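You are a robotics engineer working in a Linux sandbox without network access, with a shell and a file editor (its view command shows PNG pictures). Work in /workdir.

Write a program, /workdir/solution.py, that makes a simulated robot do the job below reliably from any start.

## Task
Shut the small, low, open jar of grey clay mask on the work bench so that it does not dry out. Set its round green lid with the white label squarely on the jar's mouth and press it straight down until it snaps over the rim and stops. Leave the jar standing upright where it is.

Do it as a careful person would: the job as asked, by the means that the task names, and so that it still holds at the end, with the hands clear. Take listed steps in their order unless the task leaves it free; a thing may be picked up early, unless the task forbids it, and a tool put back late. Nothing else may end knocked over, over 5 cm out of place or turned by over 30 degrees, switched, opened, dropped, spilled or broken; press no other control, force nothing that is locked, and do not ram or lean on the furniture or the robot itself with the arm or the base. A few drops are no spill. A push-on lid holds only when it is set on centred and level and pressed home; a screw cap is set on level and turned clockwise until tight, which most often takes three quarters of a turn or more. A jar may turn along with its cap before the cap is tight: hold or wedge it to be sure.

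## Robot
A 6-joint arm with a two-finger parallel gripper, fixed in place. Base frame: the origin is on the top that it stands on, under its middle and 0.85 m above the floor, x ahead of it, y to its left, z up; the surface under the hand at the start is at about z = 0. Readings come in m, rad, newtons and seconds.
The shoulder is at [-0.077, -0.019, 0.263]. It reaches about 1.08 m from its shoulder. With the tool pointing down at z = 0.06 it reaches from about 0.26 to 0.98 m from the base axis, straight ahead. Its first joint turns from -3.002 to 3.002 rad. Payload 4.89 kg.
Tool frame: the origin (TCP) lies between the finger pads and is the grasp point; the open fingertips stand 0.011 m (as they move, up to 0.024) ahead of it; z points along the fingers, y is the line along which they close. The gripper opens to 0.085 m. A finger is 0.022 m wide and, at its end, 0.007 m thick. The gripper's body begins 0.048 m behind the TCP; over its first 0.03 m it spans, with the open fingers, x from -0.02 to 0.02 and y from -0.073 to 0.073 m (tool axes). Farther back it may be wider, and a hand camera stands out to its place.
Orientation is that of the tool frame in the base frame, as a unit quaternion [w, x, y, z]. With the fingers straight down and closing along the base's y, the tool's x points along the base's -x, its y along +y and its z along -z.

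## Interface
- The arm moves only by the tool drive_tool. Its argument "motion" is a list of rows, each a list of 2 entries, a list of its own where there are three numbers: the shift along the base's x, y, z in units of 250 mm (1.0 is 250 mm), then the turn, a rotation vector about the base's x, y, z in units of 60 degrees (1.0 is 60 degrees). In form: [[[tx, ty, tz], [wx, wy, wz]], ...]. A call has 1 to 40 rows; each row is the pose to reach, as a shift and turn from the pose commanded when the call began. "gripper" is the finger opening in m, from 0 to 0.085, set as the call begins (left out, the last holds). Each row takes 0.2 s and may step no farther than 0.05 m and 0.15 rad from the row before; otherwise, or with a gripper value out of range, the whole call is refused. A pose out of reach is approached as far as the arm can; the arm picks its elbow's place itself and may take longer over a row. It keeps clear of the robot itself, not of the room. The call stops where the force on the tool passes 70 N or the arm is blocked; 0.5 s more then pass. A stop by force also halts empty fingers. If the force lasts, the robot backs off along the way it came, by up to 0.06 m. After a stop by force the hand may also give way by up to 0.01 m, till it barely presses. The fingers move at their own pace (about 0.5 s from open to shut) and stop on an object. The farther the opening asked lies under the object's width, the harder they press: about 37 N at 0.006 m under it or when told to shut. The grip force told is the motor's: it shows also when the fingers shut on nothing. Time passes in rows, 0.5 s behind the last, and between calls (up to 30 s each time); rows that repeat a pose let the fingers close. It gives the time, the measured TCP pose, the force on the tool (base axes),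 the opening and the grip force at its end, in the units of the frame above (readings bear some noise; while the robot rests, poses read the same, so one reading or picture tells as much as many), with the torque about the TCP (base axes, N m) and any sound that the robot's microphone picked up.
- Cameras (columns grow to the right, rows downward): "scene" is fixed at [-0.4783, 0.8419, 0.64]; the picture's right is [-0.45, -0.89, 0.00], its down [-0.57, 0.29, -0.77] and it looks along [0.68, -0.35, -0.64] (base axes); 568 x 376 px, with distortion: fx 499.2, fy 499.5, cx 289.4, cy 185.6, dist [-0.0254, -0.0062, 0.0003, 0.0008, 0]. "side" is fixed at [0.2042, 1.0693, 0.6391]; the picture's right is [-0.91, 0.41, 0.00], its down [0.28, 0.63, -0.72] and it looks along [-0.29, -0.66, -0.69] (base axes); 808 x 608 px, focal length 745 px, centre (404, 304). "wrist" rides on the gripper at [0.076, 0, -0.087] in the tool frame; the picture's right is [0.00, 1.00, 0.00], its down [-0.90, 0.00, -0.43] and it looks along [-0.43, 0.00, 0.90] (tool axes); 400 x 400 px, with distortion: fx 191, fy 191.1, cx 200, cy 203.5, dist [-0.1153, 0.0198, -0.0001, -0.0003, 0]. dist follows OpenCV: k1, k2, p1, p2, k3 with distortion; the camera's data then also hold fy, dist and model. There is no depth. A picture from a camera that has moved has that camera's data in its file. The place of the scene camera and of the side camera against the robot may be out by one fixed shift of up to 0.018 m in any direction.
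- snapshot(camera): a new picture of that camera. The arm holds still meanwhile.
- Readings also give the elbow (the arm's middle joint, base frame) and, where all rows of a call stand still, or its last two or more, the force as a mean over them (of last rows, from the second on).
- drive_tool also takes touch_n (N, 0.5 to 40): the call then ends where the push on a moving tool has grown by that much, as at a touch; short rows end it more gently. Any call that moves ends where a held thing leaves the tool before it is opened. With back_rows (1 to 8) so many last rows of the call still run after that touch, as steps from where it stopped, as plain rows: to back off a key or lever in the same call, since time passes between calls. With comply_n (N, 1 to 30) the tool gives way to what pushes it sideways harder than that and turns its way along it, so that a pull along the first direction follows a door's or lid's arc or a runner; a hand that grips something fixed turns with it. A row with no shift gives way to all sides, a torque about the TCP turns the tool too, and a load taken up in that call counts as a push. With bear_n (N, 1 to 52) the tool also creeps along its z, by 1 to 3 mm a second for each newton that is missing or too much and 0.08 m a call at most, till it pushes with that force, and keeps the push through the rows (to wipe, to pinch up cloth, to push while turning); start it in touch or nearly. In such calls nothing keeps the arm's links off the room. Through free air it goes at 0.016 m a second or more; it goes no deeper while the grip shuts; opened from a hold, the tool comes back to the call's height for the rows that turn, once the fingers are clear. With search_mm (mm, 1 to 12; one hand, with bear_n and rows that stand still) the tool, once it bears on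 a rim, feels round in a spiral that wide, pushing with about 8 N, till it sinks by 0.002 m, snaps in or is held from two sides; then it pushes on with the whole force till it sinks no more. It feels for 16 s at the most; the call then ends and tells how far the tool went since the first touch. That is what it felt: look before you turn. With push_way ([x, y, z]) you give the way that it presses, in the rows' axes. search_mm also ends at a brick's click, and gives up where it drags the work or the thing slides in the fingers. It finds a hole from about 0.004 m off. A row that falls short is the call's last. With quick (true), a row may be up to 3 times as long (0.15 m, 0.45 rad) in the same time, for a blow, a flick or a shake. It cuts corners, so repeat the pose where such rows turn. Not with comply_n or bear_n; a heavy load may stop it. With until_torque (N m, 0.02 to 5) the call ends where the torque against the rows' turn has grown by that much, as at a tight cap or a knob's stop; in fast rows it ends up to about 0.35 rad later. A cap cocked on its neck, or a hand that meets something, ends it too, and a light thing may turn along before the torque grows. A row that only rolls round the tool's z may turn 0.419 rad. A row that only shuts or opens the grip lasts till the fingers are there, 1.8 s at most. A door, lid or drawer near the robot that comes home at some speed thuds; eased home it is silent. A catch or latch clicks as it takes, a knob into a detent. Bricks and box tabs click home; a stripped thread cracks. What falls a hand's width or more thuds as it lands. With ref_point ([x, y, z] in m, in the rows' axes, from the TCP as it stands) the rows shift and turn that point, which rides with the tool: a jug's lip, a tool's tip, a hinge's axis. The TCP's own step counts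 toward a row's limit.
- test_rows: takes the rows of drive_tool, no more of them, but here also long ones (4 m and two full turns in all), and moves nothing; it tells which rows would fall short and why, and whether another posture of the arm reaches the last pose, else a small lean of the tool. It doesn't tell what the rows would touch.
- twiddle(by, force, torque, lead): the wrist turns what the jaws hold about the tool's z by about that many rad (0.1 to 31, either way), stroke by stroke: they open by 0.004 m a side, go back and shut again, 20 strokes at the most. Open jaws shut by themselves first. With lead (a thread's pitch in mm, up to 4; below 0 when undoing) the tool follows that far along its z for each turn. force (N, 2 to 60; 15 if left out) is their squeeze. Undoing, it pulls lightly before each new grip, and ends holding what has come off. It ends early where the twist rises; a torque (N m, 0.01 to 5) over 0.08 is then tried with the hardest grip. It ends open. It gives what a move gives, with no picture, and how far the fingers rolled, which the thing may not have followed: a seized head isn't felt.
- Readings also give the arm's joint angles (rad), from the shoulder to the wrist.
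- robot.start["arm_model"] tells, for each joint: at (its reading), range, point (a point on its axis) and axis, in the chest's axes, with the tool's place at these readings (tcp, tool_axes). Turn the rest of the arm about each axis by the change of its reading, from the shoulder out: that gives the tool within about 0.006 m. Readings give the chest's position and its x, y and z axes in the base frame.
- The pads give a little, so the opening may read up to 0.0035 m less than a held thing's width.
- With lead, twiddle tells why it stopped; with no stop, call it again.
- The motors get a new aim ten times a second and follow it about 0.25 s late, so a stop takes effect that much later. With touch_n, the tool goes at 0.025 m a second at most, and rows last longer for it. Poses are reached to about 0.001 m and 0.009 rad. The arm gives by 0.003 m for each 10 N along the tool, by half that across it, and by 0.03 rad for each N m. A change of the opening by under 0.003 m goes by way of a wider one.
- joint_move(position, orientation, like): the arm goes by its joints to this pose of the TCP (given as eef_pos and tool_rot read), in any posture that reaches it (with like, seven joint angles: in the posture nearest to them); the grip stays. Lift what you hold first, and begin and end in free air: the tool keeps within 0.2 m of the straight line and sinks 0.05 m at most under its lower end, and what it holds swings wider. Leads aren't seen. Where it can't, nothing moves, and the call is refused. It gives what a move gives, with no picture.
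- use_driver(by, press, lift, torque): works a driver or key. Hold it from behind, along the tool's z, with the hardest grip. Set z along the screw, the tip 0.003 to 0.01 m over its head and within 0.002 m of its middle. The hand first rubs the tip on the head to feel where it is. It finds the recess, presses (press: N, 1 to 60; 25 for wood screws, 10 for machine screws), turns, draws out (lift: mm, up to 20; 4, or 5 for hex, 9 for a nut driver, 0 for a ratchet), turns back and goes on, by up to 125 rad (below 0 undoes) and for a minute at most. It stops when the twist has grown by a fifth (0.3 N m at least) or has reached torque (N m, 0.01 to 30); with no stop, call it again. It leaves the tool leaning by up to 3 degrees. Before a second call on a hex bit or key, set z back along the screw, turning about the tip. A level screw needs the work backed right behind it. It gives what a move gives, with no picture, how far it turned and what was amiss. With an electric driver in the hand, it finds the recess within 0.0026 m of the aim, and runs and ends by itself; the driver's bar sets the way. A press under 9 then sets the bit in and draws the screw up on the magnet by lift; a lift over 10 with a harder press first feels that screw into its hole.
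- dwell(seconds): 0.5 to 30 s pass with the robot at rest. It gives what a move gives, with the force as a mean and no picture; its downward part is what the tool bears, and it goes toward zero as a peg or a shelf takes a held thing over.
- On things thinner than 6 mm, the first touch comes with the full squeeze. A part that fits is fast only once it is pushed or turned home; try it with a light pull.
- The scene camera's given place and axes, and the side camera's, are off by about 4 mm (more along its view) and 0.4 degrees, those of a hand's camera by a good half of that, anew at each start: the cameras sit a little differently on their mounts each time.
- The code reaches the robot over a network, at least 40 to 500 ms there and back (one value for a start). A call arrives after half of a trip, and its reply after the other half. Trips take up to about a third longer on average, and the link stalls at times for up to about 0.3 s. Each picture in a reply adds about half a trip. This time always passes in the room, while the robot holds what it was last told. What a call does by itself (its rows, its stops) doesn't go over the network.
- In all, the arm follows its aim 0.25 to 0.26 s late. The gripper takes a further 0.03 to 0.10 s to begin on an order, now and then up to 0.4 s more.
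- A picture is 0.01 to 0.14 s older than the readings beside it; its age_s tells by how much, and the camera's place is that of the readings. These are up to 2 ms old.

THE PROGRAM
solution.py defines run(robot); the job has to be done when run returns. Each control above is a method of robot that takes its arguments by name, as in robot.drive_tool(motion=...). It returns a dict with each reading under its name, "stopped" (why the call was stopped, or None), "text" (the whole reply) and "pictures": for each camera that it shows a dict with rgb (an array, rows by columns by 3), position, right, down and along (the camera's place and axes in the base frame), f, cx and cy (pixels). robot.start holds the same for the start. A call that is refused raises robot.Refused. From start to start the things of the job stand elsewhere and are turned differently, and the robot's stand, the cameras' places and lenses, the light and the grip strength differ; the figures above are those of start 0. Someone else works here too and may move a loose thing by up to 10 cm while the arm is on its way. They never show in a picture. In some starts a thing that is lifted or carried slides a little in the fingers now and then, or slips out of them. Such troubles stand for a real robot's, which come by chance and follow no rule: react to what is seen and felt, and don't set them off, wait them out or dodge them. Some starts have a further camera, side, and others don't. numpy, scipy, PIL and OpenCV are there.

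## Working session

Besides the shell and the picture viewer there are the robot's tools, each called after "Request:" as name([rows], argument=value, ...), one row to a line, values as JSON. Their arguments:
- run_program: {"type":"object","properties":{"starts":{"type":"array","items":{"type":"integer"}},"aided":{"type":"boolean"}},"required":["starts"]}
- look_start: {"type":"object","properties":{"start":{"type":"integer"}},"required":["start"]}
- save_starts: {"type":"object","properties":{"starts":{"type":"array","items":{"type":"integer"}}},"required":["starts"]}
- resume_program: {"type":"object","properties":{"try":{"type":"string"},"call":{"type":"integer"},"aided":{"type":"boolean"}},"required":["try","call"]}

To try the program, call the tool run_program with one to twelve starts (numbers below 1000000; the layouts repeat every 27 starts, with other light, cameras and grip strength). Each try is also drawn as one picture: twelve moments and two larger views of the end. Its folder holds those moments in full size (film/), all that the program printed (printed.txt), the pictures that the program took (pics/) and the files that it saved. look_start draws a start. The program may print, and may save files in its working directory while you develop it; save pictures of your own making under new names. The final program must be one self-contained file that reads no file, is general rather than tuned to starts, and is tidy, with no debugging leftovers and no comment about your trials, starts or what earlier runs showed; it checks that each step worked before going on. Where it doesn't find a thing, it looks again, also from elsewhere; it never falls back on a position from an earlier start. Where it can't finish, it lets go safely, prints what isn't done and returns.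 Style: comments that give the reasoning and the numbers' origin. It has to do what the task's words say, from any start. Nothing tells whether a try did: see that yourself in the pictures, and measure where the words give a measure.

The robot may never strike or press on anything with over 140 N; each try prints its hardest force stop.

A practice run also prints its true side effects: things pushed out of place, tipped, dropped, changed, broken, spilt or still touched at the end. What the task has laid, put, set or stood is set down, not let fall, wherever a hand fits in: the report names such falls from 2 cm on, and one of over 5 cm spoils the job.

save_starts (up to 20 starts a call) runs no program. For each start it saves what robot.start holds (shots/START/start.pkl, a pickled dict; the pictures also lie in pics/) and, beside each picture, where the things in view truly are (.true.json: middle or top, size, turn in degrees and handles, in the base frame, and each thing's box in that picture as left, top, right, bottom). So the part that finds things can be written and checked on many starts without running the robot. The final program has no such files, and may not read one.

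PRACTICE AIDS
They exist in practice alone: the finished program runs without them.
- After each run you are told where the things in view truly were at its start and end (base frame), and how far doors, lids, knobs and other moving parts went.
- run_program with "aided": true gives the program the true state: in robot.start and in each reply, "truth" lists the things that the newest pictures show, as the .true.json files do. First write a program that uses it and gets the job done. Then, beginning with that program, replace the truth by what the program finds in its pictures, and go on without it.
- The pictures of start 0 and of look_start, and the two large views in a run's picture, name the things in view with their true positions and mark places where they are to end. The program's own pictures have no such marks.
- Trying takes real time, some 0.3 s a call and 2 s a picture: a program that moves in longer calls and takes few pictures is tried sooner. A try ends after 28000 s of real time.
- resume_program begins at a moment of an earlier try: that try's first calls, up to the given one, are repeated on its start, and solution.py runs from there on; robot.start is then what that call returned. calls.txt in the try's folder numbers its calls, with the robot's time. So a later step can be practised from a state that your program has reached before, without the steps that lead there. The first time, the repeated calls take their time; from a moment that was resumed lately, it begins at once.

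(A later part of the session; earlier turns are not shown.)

Request:
run_program(starts=[5033,5034,5035,6003,6004,6006,6030,6031,6033,7002,7003,7005])

```text
start 5033: the program ran to its end; ended at 114 s after 69 calls; force stops 0; side effects: none; picture: runs/025_start5033/film.png
truly, at the start (base frame, m): clay mask jar middle [0.107, 0.713, 0.025], turned -141.0 degrees; open refill pouch middle [0.25, 0.57, 0.126], turned 82.0 degrees; measuring jug middle [0.29, 0.38, 0.073], turned -120.0 degrees; spray nozzle middle [0.24, 0.752, 0.27], turned to 90.0 degrees (shut 0.0, open 90.0); trigger middle [0.24, 0.766, 0.238], turned to -0.0 degrees (shut 0.0, open 19.0); plastic tumbler middle [0.47, 0.52, 0.046], turned -90.0 degrees; vial cap middle [0.42, 0.646, 0.054], turned -90.0 degrees; spray head middle [0.24, 0.799, 0.149], turned -90.0 degrees; oil vial middle [0.42, 0.646, 0.029], turned -90.0 degrees; spray bottle middle [0.24, 0.8, 0.119], turned -90.0 degrees
truly, at the end (base frame, m): clay mask jar middle [0.108, 0.713, 0.025], turned -141.0 degrees; spray nozzle middle [0.24, 0.752, 0.27], turned to 90.0 degrees (shut 0.0, open 90.0); trigger middle [0.24, 0.766, 0.238], turned to -0.0 degrees (shut 0.0, open 19.0); spray head middle [0.24, 0.799, 0.149], turned -90.0 degrees; lid middle [0.108, 0.713, 0.048], turned -105.0 degrees; spray bottle middle [0.24, 0.8, 0.119], turned -90.0 degrees; open refill pouch middle [0.25, 0.57, 0.126], turned 82.0 degrees; scouring sponge middle [0.21, 1.0, 0.015]; vial cap middle [0.42, 0.646, 0.054], turned -90.0 degrees; middle bench drawer middle [0.072, 0.63, -0.138], slid to 0.0 (shut 0.0, open 0.34); oil vial middle [0.42, 0.646, 0.029], turned -90.0 degrees; funnel middle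 [0.4, 0.92, 0.063], turned -90.0 degrees; measuring jug middle [0.29, 0.38, 0.073], turned -120.0 degrees
truly, parts that move: spray nozzle turns from 0 (shut) to 90 (open) degrees: 90 at the start, 90 to 90 on the way, 90 at the end; trigger turns from 0 (shut) to 19 (open) degrees: -0 at the start, -0 to -0 on the way, -0 at the end; shower gel bottle flip lid turns from 0 (shut) to 150 (open) degrees: -0 at the start, -0 to -0 on the way, -0 at the end; junior shampoo bottle flip lid turns from 0 (shut) to 150 (open) degrees: -0 at the start, -0 to -0 on the way, -0 at the end; middle bench drawer slides from 0 (shut) to 340 (open) mm: 0 at the start, 0 to 0 on the way, 0 at the end; left bench drawer slides from 0 (shut) to 340 (open) mm: 0 at the start, 0 to 0 on the way, 0 at the end
The jar is shut.

start 5034: the program ran to its end; ended at 128 s after 69 calls; force stops 0; side effects: none; picture: runs/025_start5034/film.png
truly, at the start (base frame, m): clay mask jar middle [0.159, 0.637, 0.025], turned -111.0 degrees; measuring jug middle [0.29, 0.43, 0.073], turned -120.0 degrees; washing up bowl middle [0.4, 0.1, 0.075], turned -90.0 degrees; open refill pouch middle [0.25, 0.62, 0.126], turned 82.0 degrees; bottle brush middle [0.175, 0.1, 0.032], turned -88.0 degrees; plastic tumbler middle [0.47, 0.57, 0.046], turned -90.0 degrees; mouthwash bottle middle [0.52, 0.64, 0.599], turned -89.0 degrees
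truly, at the end (base frame, m): clay mask jar middle [0.158, 0.64, 0.025], turned -112.0 degrees; open refill pouch middle [0.25, 0.62, 0.126], turned 82.0 degrees; lid middle [0.158, 0.64, 0.048], turned -111.0 degrees; spray nozzle middle [0.24, 0.802, 0.27], turned to 90.0 degrees (shut 0.0, open 90.0); trigger middle [0.24, 0.817, 0.238], turned to -0.0 degrees (shut 0.0, open 19.0); spray head middle [0.24, 0.85, 0.149], turned -90.0 degrees; spray bottle middle [0.24, 0.85, 0.119], turned -90.0 degrees; measuring jug middle [0.29, 0.43, 0.073], turned -120.0 degrees; vial cap middle [0.42, 0.689, 0.054], turned -90.0 degrees; oil vial middle [0.42, 0.689, 0.029], turned -90.0 degrees; middle bench drawer middle [0.071, 0.68, -0.138], slid to 0.0 (shut 0.0, open 0.34); plastic tumbler middle [0.47, 0.57, 0.046], turned -90.0 degrees
truly, parts that move: spray nozzle turns from 0 (shut) to 90 (open) degrees: 90 at the start, 90 to 90 on the way, 90 at the end; trigger turns from 0 (shut) to 19 (open) degrees: -0 at the start, -0 to -0 on the way, -0 at the end; shower gel bottle flip lid turns from 0 (shut) to 150 (open) degrees: -0 at the start, -0 to -0 on the way, -0 at the end; middle bench drawer slides from 0 (shut) to 340 (open) mm: 0 at the start, 0 to 0 on the way, 0 at the end; left bench drawer slides from 0 (shut) to 340 (open) mm: 0 at the start, 0 to 0 on the way, 0 at the end
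The jar is shut.

start 5035: the program ran to its end; ended at 137 s after 84 calls; force stops 0; side effects: none; picture: runs/025_start5035/film.png
truly, at the start (base frame, m): clay mask jar middle [0.115, 0.48, 0.025], turned 160.0 degrees; open refill pouch middle [0.25, 0.57, 0.126], turned 82.0 degrees; spray nozzle middle [0.24, 0.752, 0.27], turned to 90.0 degrees (shut 0.0, open 90.0); trigger middle [0.24, 0.766, 0.238], turned to -0.0 degrees (shut 0.0, open 19.0); spray head middle [0.24, 0.799, 0.149], turned -90.0 degrees; lid middle [0.02, 0.82, 0.005], turned -90.0 degrees; measuring jug middle [0.29, 0.38, 0.073], turned -120.0 degrees; spray bottle middle [0.24, 0.8, 0.119], turned -90.0 degrees; middle bench drawer middle [0.072, 0.63, -0.138], slid to 0.0 (shut 0.0, open 0.34)
truly, at the end (base frame, m): clay mask jar middle [0.115, 0.481, 0.025], turned 160.0 degrees; lid middle [0.115, 0.481, 0.048], turned -90.0 degrees; open refill pouch middle [0.25, 0.57, 0.126], turned 82.0 degrees; measuring jug middle [0.29, 0.38, 0.073], turned -120.0 degrees; spray nozzle middle [0.24, 0.752, 0.27], turned to 90.0 degrees (shut 0.0, open 90.0); trigger middle [0.24, 0.766, 0.238], turned to -0.0 degrees (shut 0.0, open 19.0); spray head middle [0.24, 0.799, 0.149], turned -90.0 degrees; spray bottle middle [0.24, 0.8, 0.119], turned -90.0 degrees; middle bench drawer middle [0.072, 0.63, -0.138], slid to 0.0 (shut 0.0, open 0.34); plastic tumbler middle [0.47, 0.52, 0.046], turned -90.0 degrees
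truly, parts that move: spray nozzle turns from 0 (shut) to 90 (open) degrees: 90 at the start, 90 to 90 on the way, 90 at the end; trigger turns from 0 (shut) to 19 (open) degrees: -0 at the start, -0 to -0 on the way, -0 at the end; middle bench drawer slides from 0 (shut) to 340 (open) mm: 0 at the start, 0 to 0 on the way, 0 at the end; shower gel bottle flip lid turns from 0 (shut) to 150 (open) degrees: -0 at the start, -0 to -0 on the way, -0 at the end; junior shampoo bottle flip lid turns from 0 (shut) to 150 (open) degrees: -0 at the start, -0 to -0 on the way, -0 at the end; right bench drawer slides from 0 (shut) to 340 (open) mm: 0 at the start, 0 to 0 on the way, 0 at the end
The jar is shut.

start 6003: the program ran to its end; ended at 118 s after 74 calls; force stops 0; side effects: none; picture: runs/025_start6003/film.png
truly, at the start (base frame, m): clay mask jar middle [0.371, 0.641, 0.025], turned -134.0 degrees; measuring jug middle [0.29, 0.33, 0.073], turned -120.0 degrees; open refill pouch middle [0.25, 0.52, 0.126], turned 82.0 degrees; plastic tumbler middle [0.47, 0.47, 0.046], turned -90.0 degrees; spray nozzle middle [0.24, 0.702, 0.27], turned to 90.0 degrees (shut 0.0, open 90.0); washing up bowl middle [0.4, 0.0, 0.075], turned -90.0 degrees; trigger middle [0.24, 0.717, 0.238], turned to -0.0 degrees (shut 0.0, open 19.0); spray head middle [0.24, 0.75, 0.149], turned -90.0 degrees; bottle brush middle [0.175, 0.0, 0.032], turned -88.0 degrees; vial cap middle [0.555, 0.65, 0.054], turned -90.0 degrees
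truly, at the end (base frame, m): clay mask jar middle [0.372, 0.643, 0.025], turned -134.0 degrees; lid middle [0.372, 0.643, 0.048], turned -153.0 degrees; open refill pouch middle [0.25, 0.52, 0.126], turned 82.0 degrees; spray bottle middle [0.24, 0.75, 0.119], turned -90.0 degrees; vial cap middle [0.555, 0.65, 0.054], turned -90.0 degrees; oil vial middle [0.555, 0.65, 0.029], turned -90.0 degrees; trigger middle [0.24, 0.717, 0.238], turned to -0.0 degrees (shut 0.0, open 19.0); plastic tumbler middle [0.47, 0.47, 0.046], turned -90.0 degrees; spray nozzle middle [0.24, 0.702, 0.27], turned to 90.0 degrees (shut 0.0, open 90.0); spray head middle [0.24, 0.75, 0.149], turned -90.0 degrees; funnel middle [0.4, 0.87, 0.063], turned -90.0 degrees; measuring jug middle [0.29, 0.33, 0.073], turned -120.0 degrees; scouring sponge middle [0.21, 0.95, 0.015]; soap dish middle [0.53, 0.97, 0.012], turned -90.0 degrees
truly, parts that move: spray nozzle turns from 0 (shut) to 90 (open) degrees: 90 at the start, 90 to 90 on the way, 90 at the end; trigger turns from 0 (shut) to 19 (open) degrees: -0 at the start, -0 to -0 on the way, -0 at the end; shower gel bottle flip lid turns from 0 (shut) to 150 (open) degrees: -0 at the start, -0 to -0 on the way, -0 at the end; junior shampoo bottle flip lid turns from 0 (shut) to 150 (open) degrees: -0 at the start, -0 to -0 on the way, -0 at the end
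The jar is shut.

start 6004: the program ran to its end; ended at 124 s after 74 calls; force stops 0; side effects: none; picture: runs/025_start6004/film.png
truly, at the start (base frame, m): clay mask jar middle [0.379, 0.522, 0.025], turned 78.0 degrees; spray nozzle middle [0.24, 0.702, 0.27], turned to 90.0 degrees (shut 0.0, open 90.0); trigger middle [0.24, 0.716, 0.238], turned to -0.0 degrees (shut 0.0, open 19.0); spray head middle [0.24, 0.749, 0.149], turned -90.0 degrees; open refill pouch middle [0.25, 0.52, 0.126], turned 82.0 degrees; spray bottle middle [0.24, 0.75, 0.119], turned -90.0 degrees; measuring jug middle [0.29, 0.33, 0.073], turned -120.0 degrees; lid middle [0.02, 0.77, 0.005], turned -90.0 degrees
truly, at the end (base frame, m): clay mask jar middle [0.381, 0.522, 0.025], turned 78.0 degrees; lid middle [0.381, 0.522, 0.048], turned -108.0 degrees; plastic tumbler middle [0.47, 0.47, 0.046], turned -90.0 degrees; open refill pouch middle [0.25, 0.52, 0.126], turned 82.0 degrees; measuring jug middle [0.29, 0.33, 0.073], turned -120.0 degrees; vial cap middle [0.557, 0.65, 0.054], turned -90.0 degrees; oil vial middle [0.557, 0.65, 0.029], turned -90.0 degrees; spray bottle middle [0.24, 0.75, 0.119], turned -90.0 degrees; trigger middle [0.24, 0.716, 0.238], turned to -0.0 degrees (shut 0.0, open 19.0); spray nozzle middle [0.24, 0.702, 0.27], turned to 90.0 degrees (shut 0.0, open 90.0); spray head middle [0.24, 0.749, 0.149], turned -90.0 degrees; funnel middle [0.4, 0.87, 0.063], turned -90.0 degrees
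truly, parts that move: spray nozzle turns from 0 (shut) to 90 (open) degrees: 90 at the start, 90 to 90 on the way, 90 at the end; trigger turns from 0 (shut) to 19 (open) degrees: -0 at the start, -0 to -0 on the way, -0 at the end; shower gel bottle flip lid turns from 0 (shut) to 150 (open) degrees: -0 at the start, -0 to -0 on the way, -0 at the end; junior shampoo bottle flip lid turns from 0 (shut) to 150 (open) degrees: -0 at the start, -0 to -0 on the way, -0 at the end
The jar stands elsewhere now.
The jar is shut.

start 6006: the program ran to its end; ended at 137 s after 71 calls; force stops 0; side effects: none; picture: runs/025_start6006/film.png
truly, at the start (base frame, m): clay mask jar middle [0.159, 0.637, 0.025], turned -111.0 degrees; open refill pouch middle [0.25, 0.62, 0.126], turned 82.0 degrees; lid middle [0.02, 0.87, 0.005], turned -90.0 degrees; spray nozzle middle [0.24, 0.802, 0.27], turned to 90.0 degrees (shut 0.0, open 90.0); trigger middle [0.24, 0.816, 0.238], turned to -0.0 degrees (shut 0.0, open 19.0); spray head middle [0.24, 0.849, 0.149], turned -90.0 degrees; middle bench drawer middle [0.072, 0.68, -0.138], slid to 0.0 (shut 0.0, open 0.34); spray bottle middle [0.24, 0.85, 0.119], turned -90.0 degrees; measuring jug middle [0.29, 0.43, 0.073], turned -120.0 degrees
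truly, at the end (base frame, m): clay mask jar middle [0.158, 0.638, 0.025], turned -111.0 degrees; open refill pouch middle [0.25, 0.62, 0.126], turned 82.0 degrees; lid middle [0.158, 0.638, 0.048], turned -93.0 degrees; spray nozzle middle [0.24, 0.802, 0.27], turned to 90.0 degrees (shut 0.0, open 90.0); trigger middle [0.24, 0.816, 0.238], turned to -0.0 degrees (shut 0.0, open 19.0); spray head middle [0.24, 0.849, 0.149], turned -90.0 degrees; spray bottle middle [0.24, 0.85, 0.119], turned -90.0 degrees; measuring jug middle [0.29, 0.43, 0.073], turned -120.0 degrees; plastic tumbler middle [0.47, 0.57, 0.046], turned -90.0 degrees
truly, parts that move: spray nozzle turns from 0 (shut) to 90 (open) degrees: 90 at the start, 90 to 90 on the way, 90 at the end; trigger turns from 0 (shut) to 19 (open) degrees: -0 at the start, -0 to -0 on the way, -0 at the end; middle bench drawer slides from 0 (shut) to 340 (open) mm: 0 at the start, 0 to 0 on the way, 0 at the end; shower gel bottle flip lid turns from 0 (shut) to 150 (open) degrees: -0 at the start, -0 to -0 on the way, -0 at the end
The jar is shut.

start 6030: the program ran to its end; ended at 267 s after 194 calls; force stops 0; side effects: none; picture: runs/025_start6030/film.png
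truly, at the start (base frame, m): clay mask jar middle [0.371, 0.641, 0.025], turned -134.0 degrees; measuring jug middle [0.29, 0.33, 0.073], turned -120.0 degrees; open refill pouch middle [0.25, 0.52, 0.126], turned 82.0 degrees; plastic tumbler middle [0.47, 0.47, 0.046], turned -90.0 degrees; washing up bowl middle [0.4, 0.0, 0.075], turned -90.0 degrees; bottle brush middle [0.175, 0.0, 0.032], turned -88.0 degrees; spray nozzle middle [0.24, 0.702, 0.27], turned to 90.0 degrees (shut 0.0, open 90.0); trigger middle [0.24, 0.717, 0.238], turned to -0.0 degrees (shut 0.0, open 19.0)
truly, at the end (base frame, m): clay mask jar middle [0.377, 0.646, 0.025], turned -137.0 degrees; lid middle [0.377, 0.646, 0.049], turned -153.0 degrees; spray bottle middle [0.24, 0.75, 0.119], turned -90.0 degrees; open refill pouch middle [0.25, 0.52, 0.126], turned 82.0 degrees; vial cap middle [0.555, 0.65, 0.054], turned -90.0 degrees; oil vial middle [0.555, 0.65, 0.029], turned -90.0 degrees; plastic tumbler middle [0.47, 0.47, 0.046], turned -90.0 degrees; trigger middle [0.24, 0.717, 0.238], turned to -0.0 degrees (shut 0.0, open 19.0); spray nozzle middle [0.24, 0.702, 0.27], turned to 90.0 degrees (shut 0.0, open 90.0); spray head middle [0.24, 0.75, 0.149], turned -90.0 degrees; funnel middle [0.4, 0.87, 0.063], turned -90.0 degrees; measuring jug middle [0.29, 0.33, 0.073], turned -120.0 degrees; scouring sponge middle [0.21, 0.95, 0.015]; soap dish middle [0.53, 0.97, 0.012], turned -90.0 degrees
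truly, parts that move: spray nozzle turns from 0 (shut) to 90 (open) degrees: 90 at the start, 90 to 90 on the way, 90 at the end; trigger turns from 0 (shut) to 19 (open) degrees: -0 at the start, -0 to -0 on the way, -0 at the end; shower gel bottle flip lid turns from 0 (shut) to 150 (open) degrees: -0 at the start, -0 to -0 on the way, -0 at the end; junior shampoo bottle flip lid turns from 0 (shut) to 150 (open) degrees: -0 at the start, -0 to -0 on the way, -0 at the end
Trouble: the lid has slipped out of the fingers.
Trouble: the lid does not lie where it was last seen.
Trouble: the lid has snapped on, but it does not feel home.
Trouble: the lid has snapped on, but it does not feel home.
Trouble: the lid has snapped on, but it does not feel home.
Trouble: the lid has snapped on, but it does not feel home.
Trouble: the lid has snapped on, but it does not feel home.
Trouble: the lid has snapped on, but it does not feel home.
Not done: the lid is not pressed home on the jar.

start 6031: the program ran to its end; ended at 121 s after 78 calls; force stops 0; side effects: none; picture: runs/025_start6031/film.png
truly, at the start (base frame, m): clay mask jar middle [0.379, 0.522, 0.025], turned 78.0 degrees; spray nozzle middle [0.24, 0.702, 0.27], turned to 90.0 degrees (shut 0.0, open 90.0); trigger middle [0.24, 0.716, 0.238], turned to -0.0 degrees (shut 0.0, open 19.0); spray head middle [0.24, 0.749, 0.149], turned -90.0 degrees; open refill pouch middle [0.25, 0.52, 0.126], turned 82.0 degrees; spray bottle middle [0.24, 0.75, 0.119], turned -90.0 degrees; lid middle [0.02, 0.77, 0.005], turned -90.0 degrees; measuring jug middle [0.29, 0.33, 0.073], turned -120.0 degrees
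truly, at the end (base frame, m): clay mask jar middle [0.38, 0.523, 0.025], turned 78.0 degrees; lid middle [0.38, 0.523, 0.048], turned -90.0 degrees; plastic tumbler middle [0.47, 0.47, 0.046], turned -90.0 degrees; open refill pouch middle [0.25, 0.52, 0.126], turned 82.0 degrees; measuring jug middle [0.29, 0.33, 0.073], turned -120.0 degrees; vial cap middle [0.557, 0.65, 0.054], turned -90.0 degrees; oil vial middle [0.557, 0.65, 0.029], turned -90.0 degrees; spray bottle middle [0.24, 0.75, 0.119], turned -90.0 degrees; trigger middle [0.24, 0.716, 0.238], turned to -0.0 degrees (shut 0.0, open 19.0); spray nozzle middle [0.24, 0.702, 0.27], turned to 90.0 degrees (shut 0.0, open 90.0); spray head middle [0.24, 0.749, 0.149], turned -90.0 degrees; funnel middle [0.4, 0.87, 0.063], turned -90.0 degrees
truly, parts that move: spray nozzle turns from 0 (shut) to 90 (open) degrees: 90 at the start, 90 to 90 on the way, 90 at the end; trigger turns from 0 (shut) to 19 (open) degrees: -0 at the start, -0 to -0 on the way, -0 at the end; shower gel bottle flip lid turns from 0 (shut) to 150 (open) degrees: -0 at the start, -0 to -0 on the way, -0 at the end; junior shampoo bottle flip lid turns from 0 (shut) to 150 (open) degrees: -0 at the start, -0 to -0 on the way, -0 at the end
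The jar is shut.

start 6033: the program ran to its end; ended at 140 s after 97 calls; force stops 0; side effects: none; picture: runs/025_start6033/film.png
truly, at the start (base frame, m): clay mask jar middle [0.159, 0.637, 0.025], turned -111.0 degrees; measuring jug middle [0.29, 0.43, 0.073], turned -120.0 degrees; open refill pouch middle [0.25, 0.62, 0.126], turned 82.0 degrees; washing up bowl middle [0.4, 0.1, 0.075], turned -90.0 degrees; plastic tumbler middle [0.47, 0.57, 0.046], turned -90.0 degrees; bottle brush middle [0.175, 0.1, 0.032], turned -88.0 degrees; vial cap middle [0.42, 0.689, 0.054], turned -90.0 degrees; oil vial middle [0.42, 0.689, 0.029], turned -90.0 degrees; spray nozzle middle [0.24, 0.802, 0.27], turned to 90.0 degrees (shut 0.0, open 90.0)
truly, at the end (base frame, m): clay mask jar middle [0.158, 0.639, 0.025], turned -111.0 degrees; open refill pouch middle [0.25, 0.62, 0.126], turned 82.0 degrees; lid middle [0.158, 0.639, 0.048], turned -114.0 degrees; spray nozzle middle [0.24, 0.802, 0.27], turned to 90.0 degrees (shut 0.0, open 90.0); trigger middle [0.24, 0.816, 0.238], turned to -0.0 degrees (shut 0.0, open 19.0); spray head middle [0.24, 0.849, 0.149], turned -90.0 degrees; spray bottle middle [0.24, 0.85, 0.119], turned -90.0 degrees; measuring jug middle [0.29, 0.43, 0.073], turned -120.0 degrees; vial cap middle [0.42, 0.689, 0.054], turned -90.0 degrees; oil vial middle [0.42, 0.689, 0.029], turned -90.0 degrees; middle bench drawer middle [0.072, 0.68, -0.138], slid to 0.0 (shut 0.0, open 0.34); plastic tumbler middle [0.47, 0.57, 0.046], turned -90.0 degrees
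truly, parts that move: spray nozzle turns from 0 (shut) to 90 (open) degrees: 90 at the start, 90 to 90 on the way, 90 at the end; trigger turns from 0 (shut) to 19 (open) degrees: -0 at the start, -0 to -0 on the way, -0 at the end; shower gel bottle flip lid turns from 0 (shut) to 150 (open) degrees: -0 at the start, -0 to -0 on the way, -0 at the end; middle bench drawer slides from 0 (shut) to 340 (open) mm: 0 at the start, 0 to 0 on the way, 0 at the end; left bench drawer slides from 0 (shut) to 340 (open) mm: 0 at the start, 0 to 0 on the way, 0 at the end
The jar is shut.

start 7002: the program ran to its end; ended at 132 s after 88 calls; force stops 0; side effects: none; picture: runs/025_start7002/film.png
truly, at the start (base frame, m): clay mask jar middle [0.371, 0.641, 0.025], turned -134.0 degrees; measuring jug middle [0.29, 0.33, 0.073], turned -120.0 degrees; open refill pouch middle [0.25, 0.52, 0.126], turned 82.0 degrees; plastic tumbler middle [0.47, 0.47, 0.046], turned -90.0 degrees; spray nozzle middle [0.24, 0.702, 0.27], turned to 90.0 degrees (shut 0.0, open 90.0); trigger middle [0.24, 0.716, 0.238], turned to -0.0 degrees (shut 0.0, open 19.0); washing up bowl middle [0.4, 0.0, 0.075], turned -90.0 degrees; spray head middle [0.24, 0.749, 0.149], turned -90.0 degrees; bottle brush middle [0.175, 0.0, 0.032], turned -88.0 degrees
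truly, at the end (base frame, m): clay mask jar middle [0.373, 0.641, 0.025], turned -137.0 degrees; lid middle [0.373, 0.641, 0.048], turned -96.0 degrees; spray bottle middle [0.24, 0.75, 0.119], turned -90.0 degrees; open refill pouch middle [0.25, 0.52, 0.126], turned 82.0 degrees; vial cap middle [0.555, 0.65, 0.054], turned -90.0 degrees; oil vial middle [0.555, 0.65, 0.029], turned -90.0 degrees; plastic tumbler middle [0.47, 0.47, 0.046], turned -90.0 degrees; trigger middle [0.24, 0.716, 0.238], turned to -0.0 degrees (shut 0.0, open 19.0); spray nozzle middle [0.24, 0.702, 0.27], turned to 90.0 degrees (shut 0.0, open 90.0); spray head middle [0.24, 0.749, 0.149], turned -90.0 degrees; funnel middle [0.4, 0.87, 0.063], turned -90.0 degrees; measuring jug middle [0.29, 0.33, 0.073], turned -120.0 degrees; scouring sponge middle [0.21, 0.95, 0.015]; soap dish middle [0.53, 0.97, 0.012], turned -90.0 degrees
truly, parts that move: spray nozzle turns from 0 (shut) to 90 (open) degrees: 90 at the start, 90 to 90 on the way, 90 at the end; trigger turns from 0 (shut) to 19 (open) degrees: -0 at the start, -0 to -0 on the way, -0 at the end; shower gel bottle flip lid turns from 0 (shut) to 150 (open) degrees: -0 at the start, -0 to -0 on the way, -0 at the end; junior shampoo bottle flip lid turns from 0 (shut) to 150 (open) degrees: -0 at the start, -0 to -0 on the way, -0 at the end
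The jar is shut.

start 7003: the program ran to its end; ended at 114 s after 75 calls; force stops 0; side effects: none; picture: runs/025_start7003/film.png
truly, at the start (base frame, m): clay mask jar middle [0.379, 0.522, 0.025], turned 78.0 degrees; open refill pouch middle [0.25, 0.52, 0.126], turned 82.0 degrees; spray nozzle middle [0.24, 0.702, 0.27], turned to 90.0 degrees (shut 0.0, open 90.0); trigger middle [0.24, 0.716, 0.238], turned to -0.0 degrees (shut 0.0, open 19.0); spray head middle [0.24, 0.749, 0.149], turned -90.0 degrees; lid middle [0.02, 0.77, 0.005], turned -90.0 degrees; measuring jug middle [0.29, 0.33, 0.073], turned -120.0 degrees; spray bottle middle [0.24, 0.75, 0.119], turned -90.0 degrees; middle bench drawer middle [0.072, 0.58, -0.138], slid to 0.0 (shut 0.0, open 0.34)
truly, at the end (base frame, m): clay mask jar middle [0.38, 0.522, 0.025], turned 78.0 degrees; lid middle [0.38, 0.522, 0.048], turned -95.0 degrees; open refill pouch middle [0.25, 0.52, 0.126], turned 82.0 degrees; plastic tumbler middle [0.47, 0.47, 0.046], turned -90.0 degrees; measuring jug middle [0.29, 0.33, 0.073], turned -120.0 degrees; vial cap middle [0.557, 0.65, 0.054], turned -90.0 degrees; oil vial middle [0.557, 0.65, 0.029], turned -90.0 degrees; trigger middle [0.24, 0.716, 0.238], turned to -0.0 degrees (shut 0.0, open 19.0); spray nozzle middle [0.24, 0.702, 0.27], turned to 90.0 degrees (shut 0.0, open 90.0); spray bottle middle [0.24, 0.75, 0.119], turned -90.0 degrees; spray head middle [0.24, 0.749, 0.149], turned -90.0 degrees; funnel middle [0.4, 0.87, 0.063], turned -90.0 degrees; middle bench drawer middle [0.072, 0.58, -0.138], slid to 0.0 (shut 0.0, open 0.34)
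truly, parts that move: spray nozzle turns from 0 (shut) to 90 (open) degrees: 90 at the start, 90 to 90 on the way, 90 at the end; trigger turns from 0 (shut) to 19 (open) degrees: -0 at the start, -0 to -0 on the way, -0 at the end; middle bench drawer slides from 0 (shut) to 340 (open) mm: 0 at the start, 0 to 0 on the way, 0 at the end; shower gel bottle flip lid turns from 0 (shut) to 150 (open) degrees: -0 at the start, -0 to -0 on the way, -0 at the end; junior shampoo bottle flip lid turns from 0 (shut) to 150 (open) degrees: -0 at the start, -0 to -0 on the way, -0 at the end
The jar is shut.

start 7005: the program ran to its end; ended at 112 s after 68 calls; force stops 0; side effects: none; picture: runs/025_start7005/film.png
truly, at the start (base frame, m): clay mask jar middle [0.159, 0.637, 0.025], turned -111.0 degrees
truly, at the end (base frame, m): clay mask jar middle [0.159, 0.639, 0.025], turned -111.0 degrees; open refill pouch middle [0.25, 0.62, 0.126], turned 82.0 degrees; lid middle [0.159, 0.639, 0.048], turned -109.0 degrees; spray nozzle middle [0.24, 0.802, 0.27], turned to 90.0 degrees (shut 0.0, open 90.0); trigger middle [0.24, 0.817, 0.238], turned to -0.0 degrees (shut 0.0, open 19.0); spray head middle [0.24, 0.85, 0.149], turned -90.0 degrees; spray bottle middle [0.24, 0.85, 0.119], turned -90.0 degrees; measuring jug middle [0.29, 0.43, 0.073], turned -120.0 degrees; vial cap middle [0.42, 0.689, 0.054], turned -90.0 degrees; oil vial middle [0.42, 0.689, 0.029], turned -90.0 degrees; middle bench drawer middle [0.071, 0.68, -0.138], slid to 0.0 (shut 0.0, open 0.34); plastic tumbler middle [0.47, 0.57, 0.046], turned -90.0 degrees
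truly, parts that move: spray nozzle turns from 0 (shut) to 90 (open) degrees: 90 at the start, 90 to 90 on the way, 90 at the end; trigger turns from 0 (shut) to 19 (open) degrees: -0 at the start, -0 to -0 on the way, -0 at the end; shower gel bottle flip lid turns from 0 (shut) to 150 (open) degrees: -0 at the start, -0 to -0 on the way, -0 at the end; middle bench drawer slides from 0 (shut) to 340 (open) mm: 0 at the start, 0 to 0 on the way, 0 at the end
The jar is shut.
```

View /workdir/runs/024_start5032/film.png

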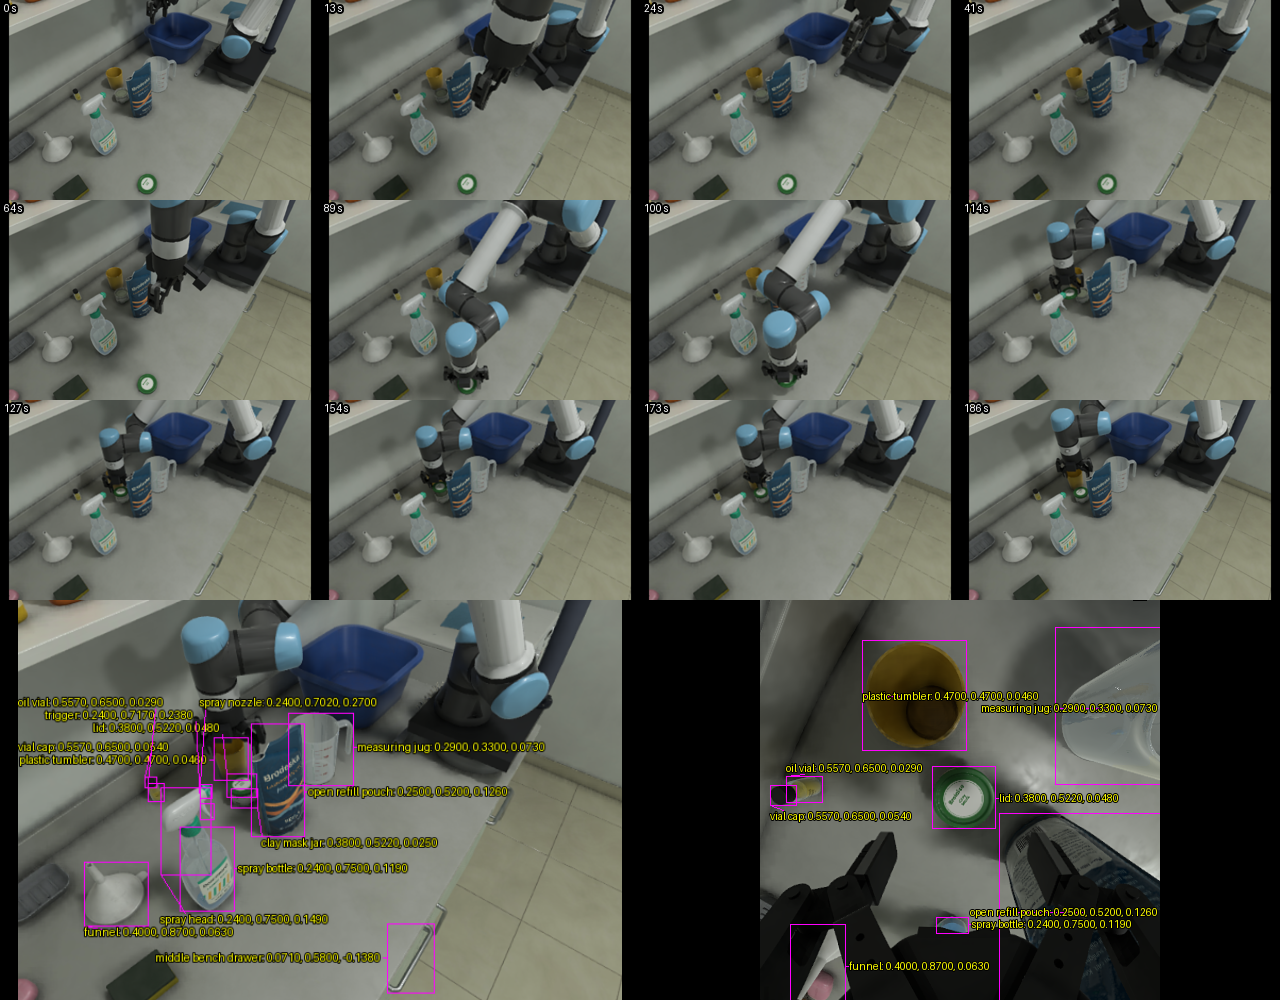

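View /workdir/runs/024_start5030/film.png

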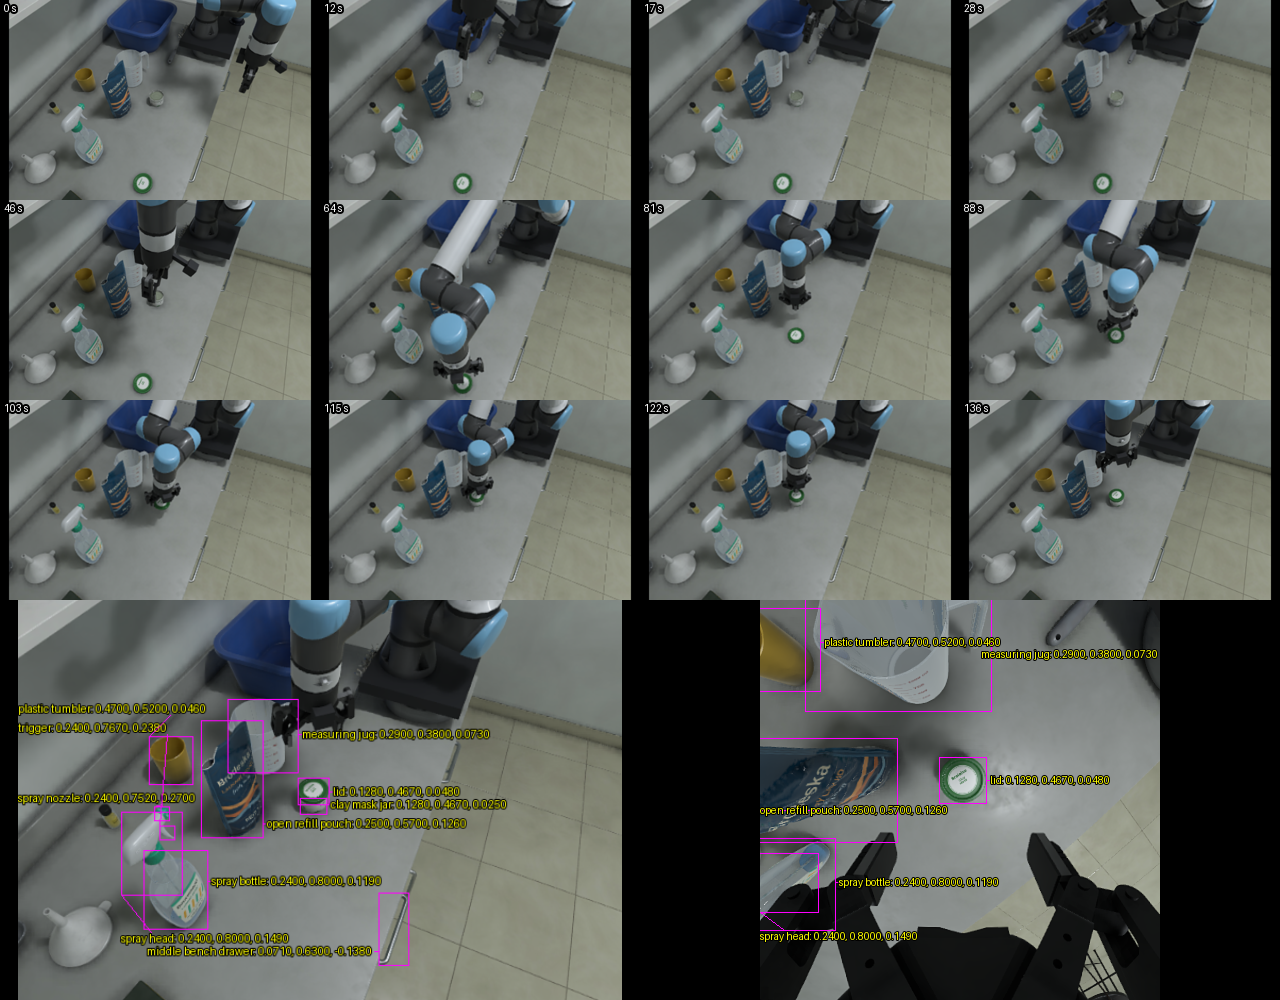

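```bash
cd /workdir && md5sum solution.py && cat runs/025_start6030/printed.txt && cat runs/025_start6030/calls.txt | awk '{printf "%s:%s:%s ", $1,$2,substr($4,1,2)}' && echo && ls runs/025_start6030/pics | tr '\n' ' ' && wc -l src/*.py && ls dev
```

```text
4c70618678ebbbf606fc3d8c0f4fdd4b  solution.py
Trouble: the lid has slipped out of the fingers.
Trouble: the lid does not lie where it was last seen.
Trouble: the lid has snapped on, but it does not feel home.
Trouble: the lid has snapped on, but it does not feel home.
Trouble: the lid has snapped on, but it does not feel home.
Trouble: the lid has snapped on, but it does not feel home.
Trouble: the lid has snapped on, but it does not feel home.
Trouble: the lid has snapped on, but it does not feel home.
Not done: the lid is not pressed home on the jar.
1:2.0:te 2:3.4:dr 3:5.9:dr 4:9.7:dr 5:9.9:sn 6:11.4:dr 7:11.6:sn 8:13.3:dr 9:13.4:sn 10:14.9:dr 11:15.1:sn 12:16.8:dr 13:16.9:sn 14:18.5:dr 15:18.7:sn 16:20.4:dr 17:20.6:sn 18:23.7:dr 19:23.9:sn 20:25.6:dr 21:25.7:sn 22:27.4:dr 23:27.6:sn 24:29.4:dr 25:29.5:sn 26:31.4:dr 27:31.6:sn 28:33.3:dr 29:33.5:sn 30:35.2:dr 31:35.4:sn 32:39.4:dr 33:51.4:sn 34:51.7:sn 35:51.9:sn 36:65.4:dr 37:65.5:sn 38:67.1:dr 39:67.3:sn 40:68.8:dr 41:69.0:sn 42:69.9:dr 43:72.0:dr 44:73.1:dr 45:74.8:dr 46:74.9:sn 47:77.1:dr 48:81.7:dr 49:83.8:dr 50:85.6:dr 51:87.7:dr 52:89.7:dr 53:92.1:dr 54:92.3:sn 55:94.4:dr 56:95.7:dr 57:95.8:sn 58:96.8:dr 59:97.6:dr 60:98.5:dr 61:99.4:dr 62:100.5:dr 63:103.1:dr 64:105.0:dr 65:107.1:dr 66:108.2:dr 67:109.5:sn 68:111.7:dr 69:111.9:sn 70:113.0:dr 71:113.2:sn 72:114.8:dr 73:114.9:sn 74:115.2:sn 75:116.1:dr 76:117.8:dr 77:119.4:dr 78:119.6:sn 79:121.3:dr 80:122.8:dr 81:124.0:sn 82:126.3:dr 83:126.4:sn 84:127.7:dr 85:127.9:sn 86:129.4:dr 87:129.6:sn 88:129.8:sn 89:131.8:dr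 90:132.8:dr 91:134.0:dr 92:136.7:dr 93:139.3:dr 94:140.6:dr 95:141.8:dr 96:143.8:dr 97:144.0:sn 98:145.6:dr 99:146.6:dr 100:147.9:sn 101:150.3:dr 102:150.4:sn 103:151.6:dr 104:151.7:sn 105:153.3:dr 106:153.4:sn 107:153.7:sn 108:155.9:dr 109:156.9:dr 110:158.2:dr 111:160.8:dr 112:163.5:dr 113:164.7:dr 114:165.9:dr 115:168.0:dr 116:168.2:sn 117:169.7:dr 118:170.8:dr 119:172.1:sn 120:174.5:dr 121:174.7:sn 122:175.9:dr 123:176.1:sn 124:177.6:dr 125:177.8:sn 126:178.0:sn 127:180.2:dr 128:181.2:dr 129:182.5:dr 130:185.1:dr 131:187.8:dr 132:189.0:dr 133:190.3:dr 134:192.3:dr 135:192.5:sn 136:194.1:dr 137:195.1:dr 138:196.3:sn 139:198.5:dr 140:198.6:sn 141:199.8:dr 142:199.9:sn 143:201.7:dr 144:201.9:sn 145:202.1:sn 146:204.2:dr 147:205.5:dr 148:206.7:dr 149:209.4:dr 150:212.0:dr 151:213.3:dr 152:214.6:dr 153:216.6:dr 154:216.8:sn 155:218.4:dr 156:219.4:dr 157:220.5:sn 158:222.7:dr 159:222.8:sn 160:224.0:dr 161:224.2:sn 162:225.7:dr 163:225.9:sn 164:226.1:sn 165:228.2:dr 166:229.3:dr 167:230.6:dr 168:233.2:dr 169:235.9:dr 170:237.2:dr 171:238.4:dr 172:240.4:dr 173:240.6:sn 174:242.1:dr 175:243.2:dr 176:244.2:sn 177:246.4:dr 178:246.6:sn 179:247.8:dr 180:247.9:sn 181:249.4:dr 182:249.6:sn 183:249.8:sn 184:252.0:dr 185:253.1:dr 186:254.2:dr 187:256.9:dr 188:259.5:dr 189:260.9:dr 190:262.1:dr 191:264.1:dr 192:264.3:sn 193:265.8:dr 194:266.9:dr 
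000_scene.json 000_scene.png 000_side.json 000_side.png 000_wrist.json 000_wrist.png 006_wrist.json 006_wrist.png 009_wrist.json 009_wrist.png 011_wrist.json 011_wrist.png 013_wrist.json 013_wrist.png 016_wrist.json 016_wrist.png 018_wrist.json 018_wrist.png 020_wrist.json 020_wrist.png 023_wrist.json 023_wrist.png 025_wrist.json 025_wrist.png 027_wrist.json 027_wrist.png 030_wrist.json 030_wrist.png 032_wrist.json 032_wrist.png 034_wrist.json 034_wrist.png 037_wrist.json 037_wrist.png 039_scene.json 039_scene.png 040_wrist.json 040_wrist.png 041_side.json 041_side.png 044_wrist.json 044_wrist.png 046_wrist.json 046_wrist.png 048_wrist.json 048_wrist.png 054_wrist.json 054_wrist.png 065_wrist.json 065_wrist.png 069_wrist.json 069_wrist.png 080_wrist.json 080_wrist.png 083_wrist.json 083_wrist.png 085_wrist.json 085_wrist.png 087_wrist.json 087_wrist.png 088_wrist.json 088_wrist.png 093_wrist.json 093_wrist.png 097_wrist.json 097_wrist.png 099_wrist.json 099_wrist.png 101_wrist.json 101_wrist.png 104_wrist.json 104_wrist.png 105_wrist.json 105_wrist.png 115_wrist.json 115_wrist.png 119_wrist.json 119_wrist.png 121_wrist.json 121_wrist.png 123_wrist.json 123_wrist.png 126_wrist.json 126_wrist.png 127_wrist.json 127_wrist.png 137_wrist.json 137_wrist.png 141_wrist.json 141_wrist.png 143_wrist.json 143_wrist.png 145_wrist.json 145_wrist.png 147_wrist.json 147_wrist.png 148_wrist.json 148_wrist.png 159_wrist.json 159_wrist.png 162_wrist.json 162_wrist.png 164_wrist.json 164_wrist.png 166_wrist.json 166_wrist.png 169_wrist.json 169_wrist.png 170_wrist.json 170_wrist.png 180_wrist.json 180_wrist.png 183_wrist.json 183_wrist.png 185_wrist.json 185_wrist.png 187_wrist.json 187_wrist.png 190_wrist.json 190_wrist.png 191_wrist.json 191_wrist.png 201_wrist.json 201_wrist.png 204_wrist.json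 204_wrist.png 206_wrist.json 206_wrist.png 208_wrist.json 208_wrist.png 210_wrist.json 210_wrist.png 211_wrist.json 211_wrist.png 221_wrist.json 221_wrist.png    52 src/a_head.py
  292 src/b_vision.py
  275 src/c_map.py
  160 src/d_grip.py
  589 src/e_job.py
 1368 total
base.py
body.py
c.png
cloud1.pkl
cloud10.pkl
cloud17.pkl
cloud4.pkl
cloud7.pkl
cloud9.pkl
collect.py
drop.py
ed.py
fakemove.py
final.sh
final_v1.py
footer.py
j.png
looks.py
mk.sh
moved.py
mvs.py
noside.py
offset.py
probe_body.py
scene0.png
scene12.png
scene24.png
sheet.py
src_before_odd
src_before_tidy
summ.sh
t2.py
t3.py
t_cal.py
t_find.py
t_green.py
t_label.py
t_map.py
t_plan.py
t_rim.py
t_room.py
t_room2.py
t_speck.py
trace.py
truthrim.py
vis.py
w.png
```

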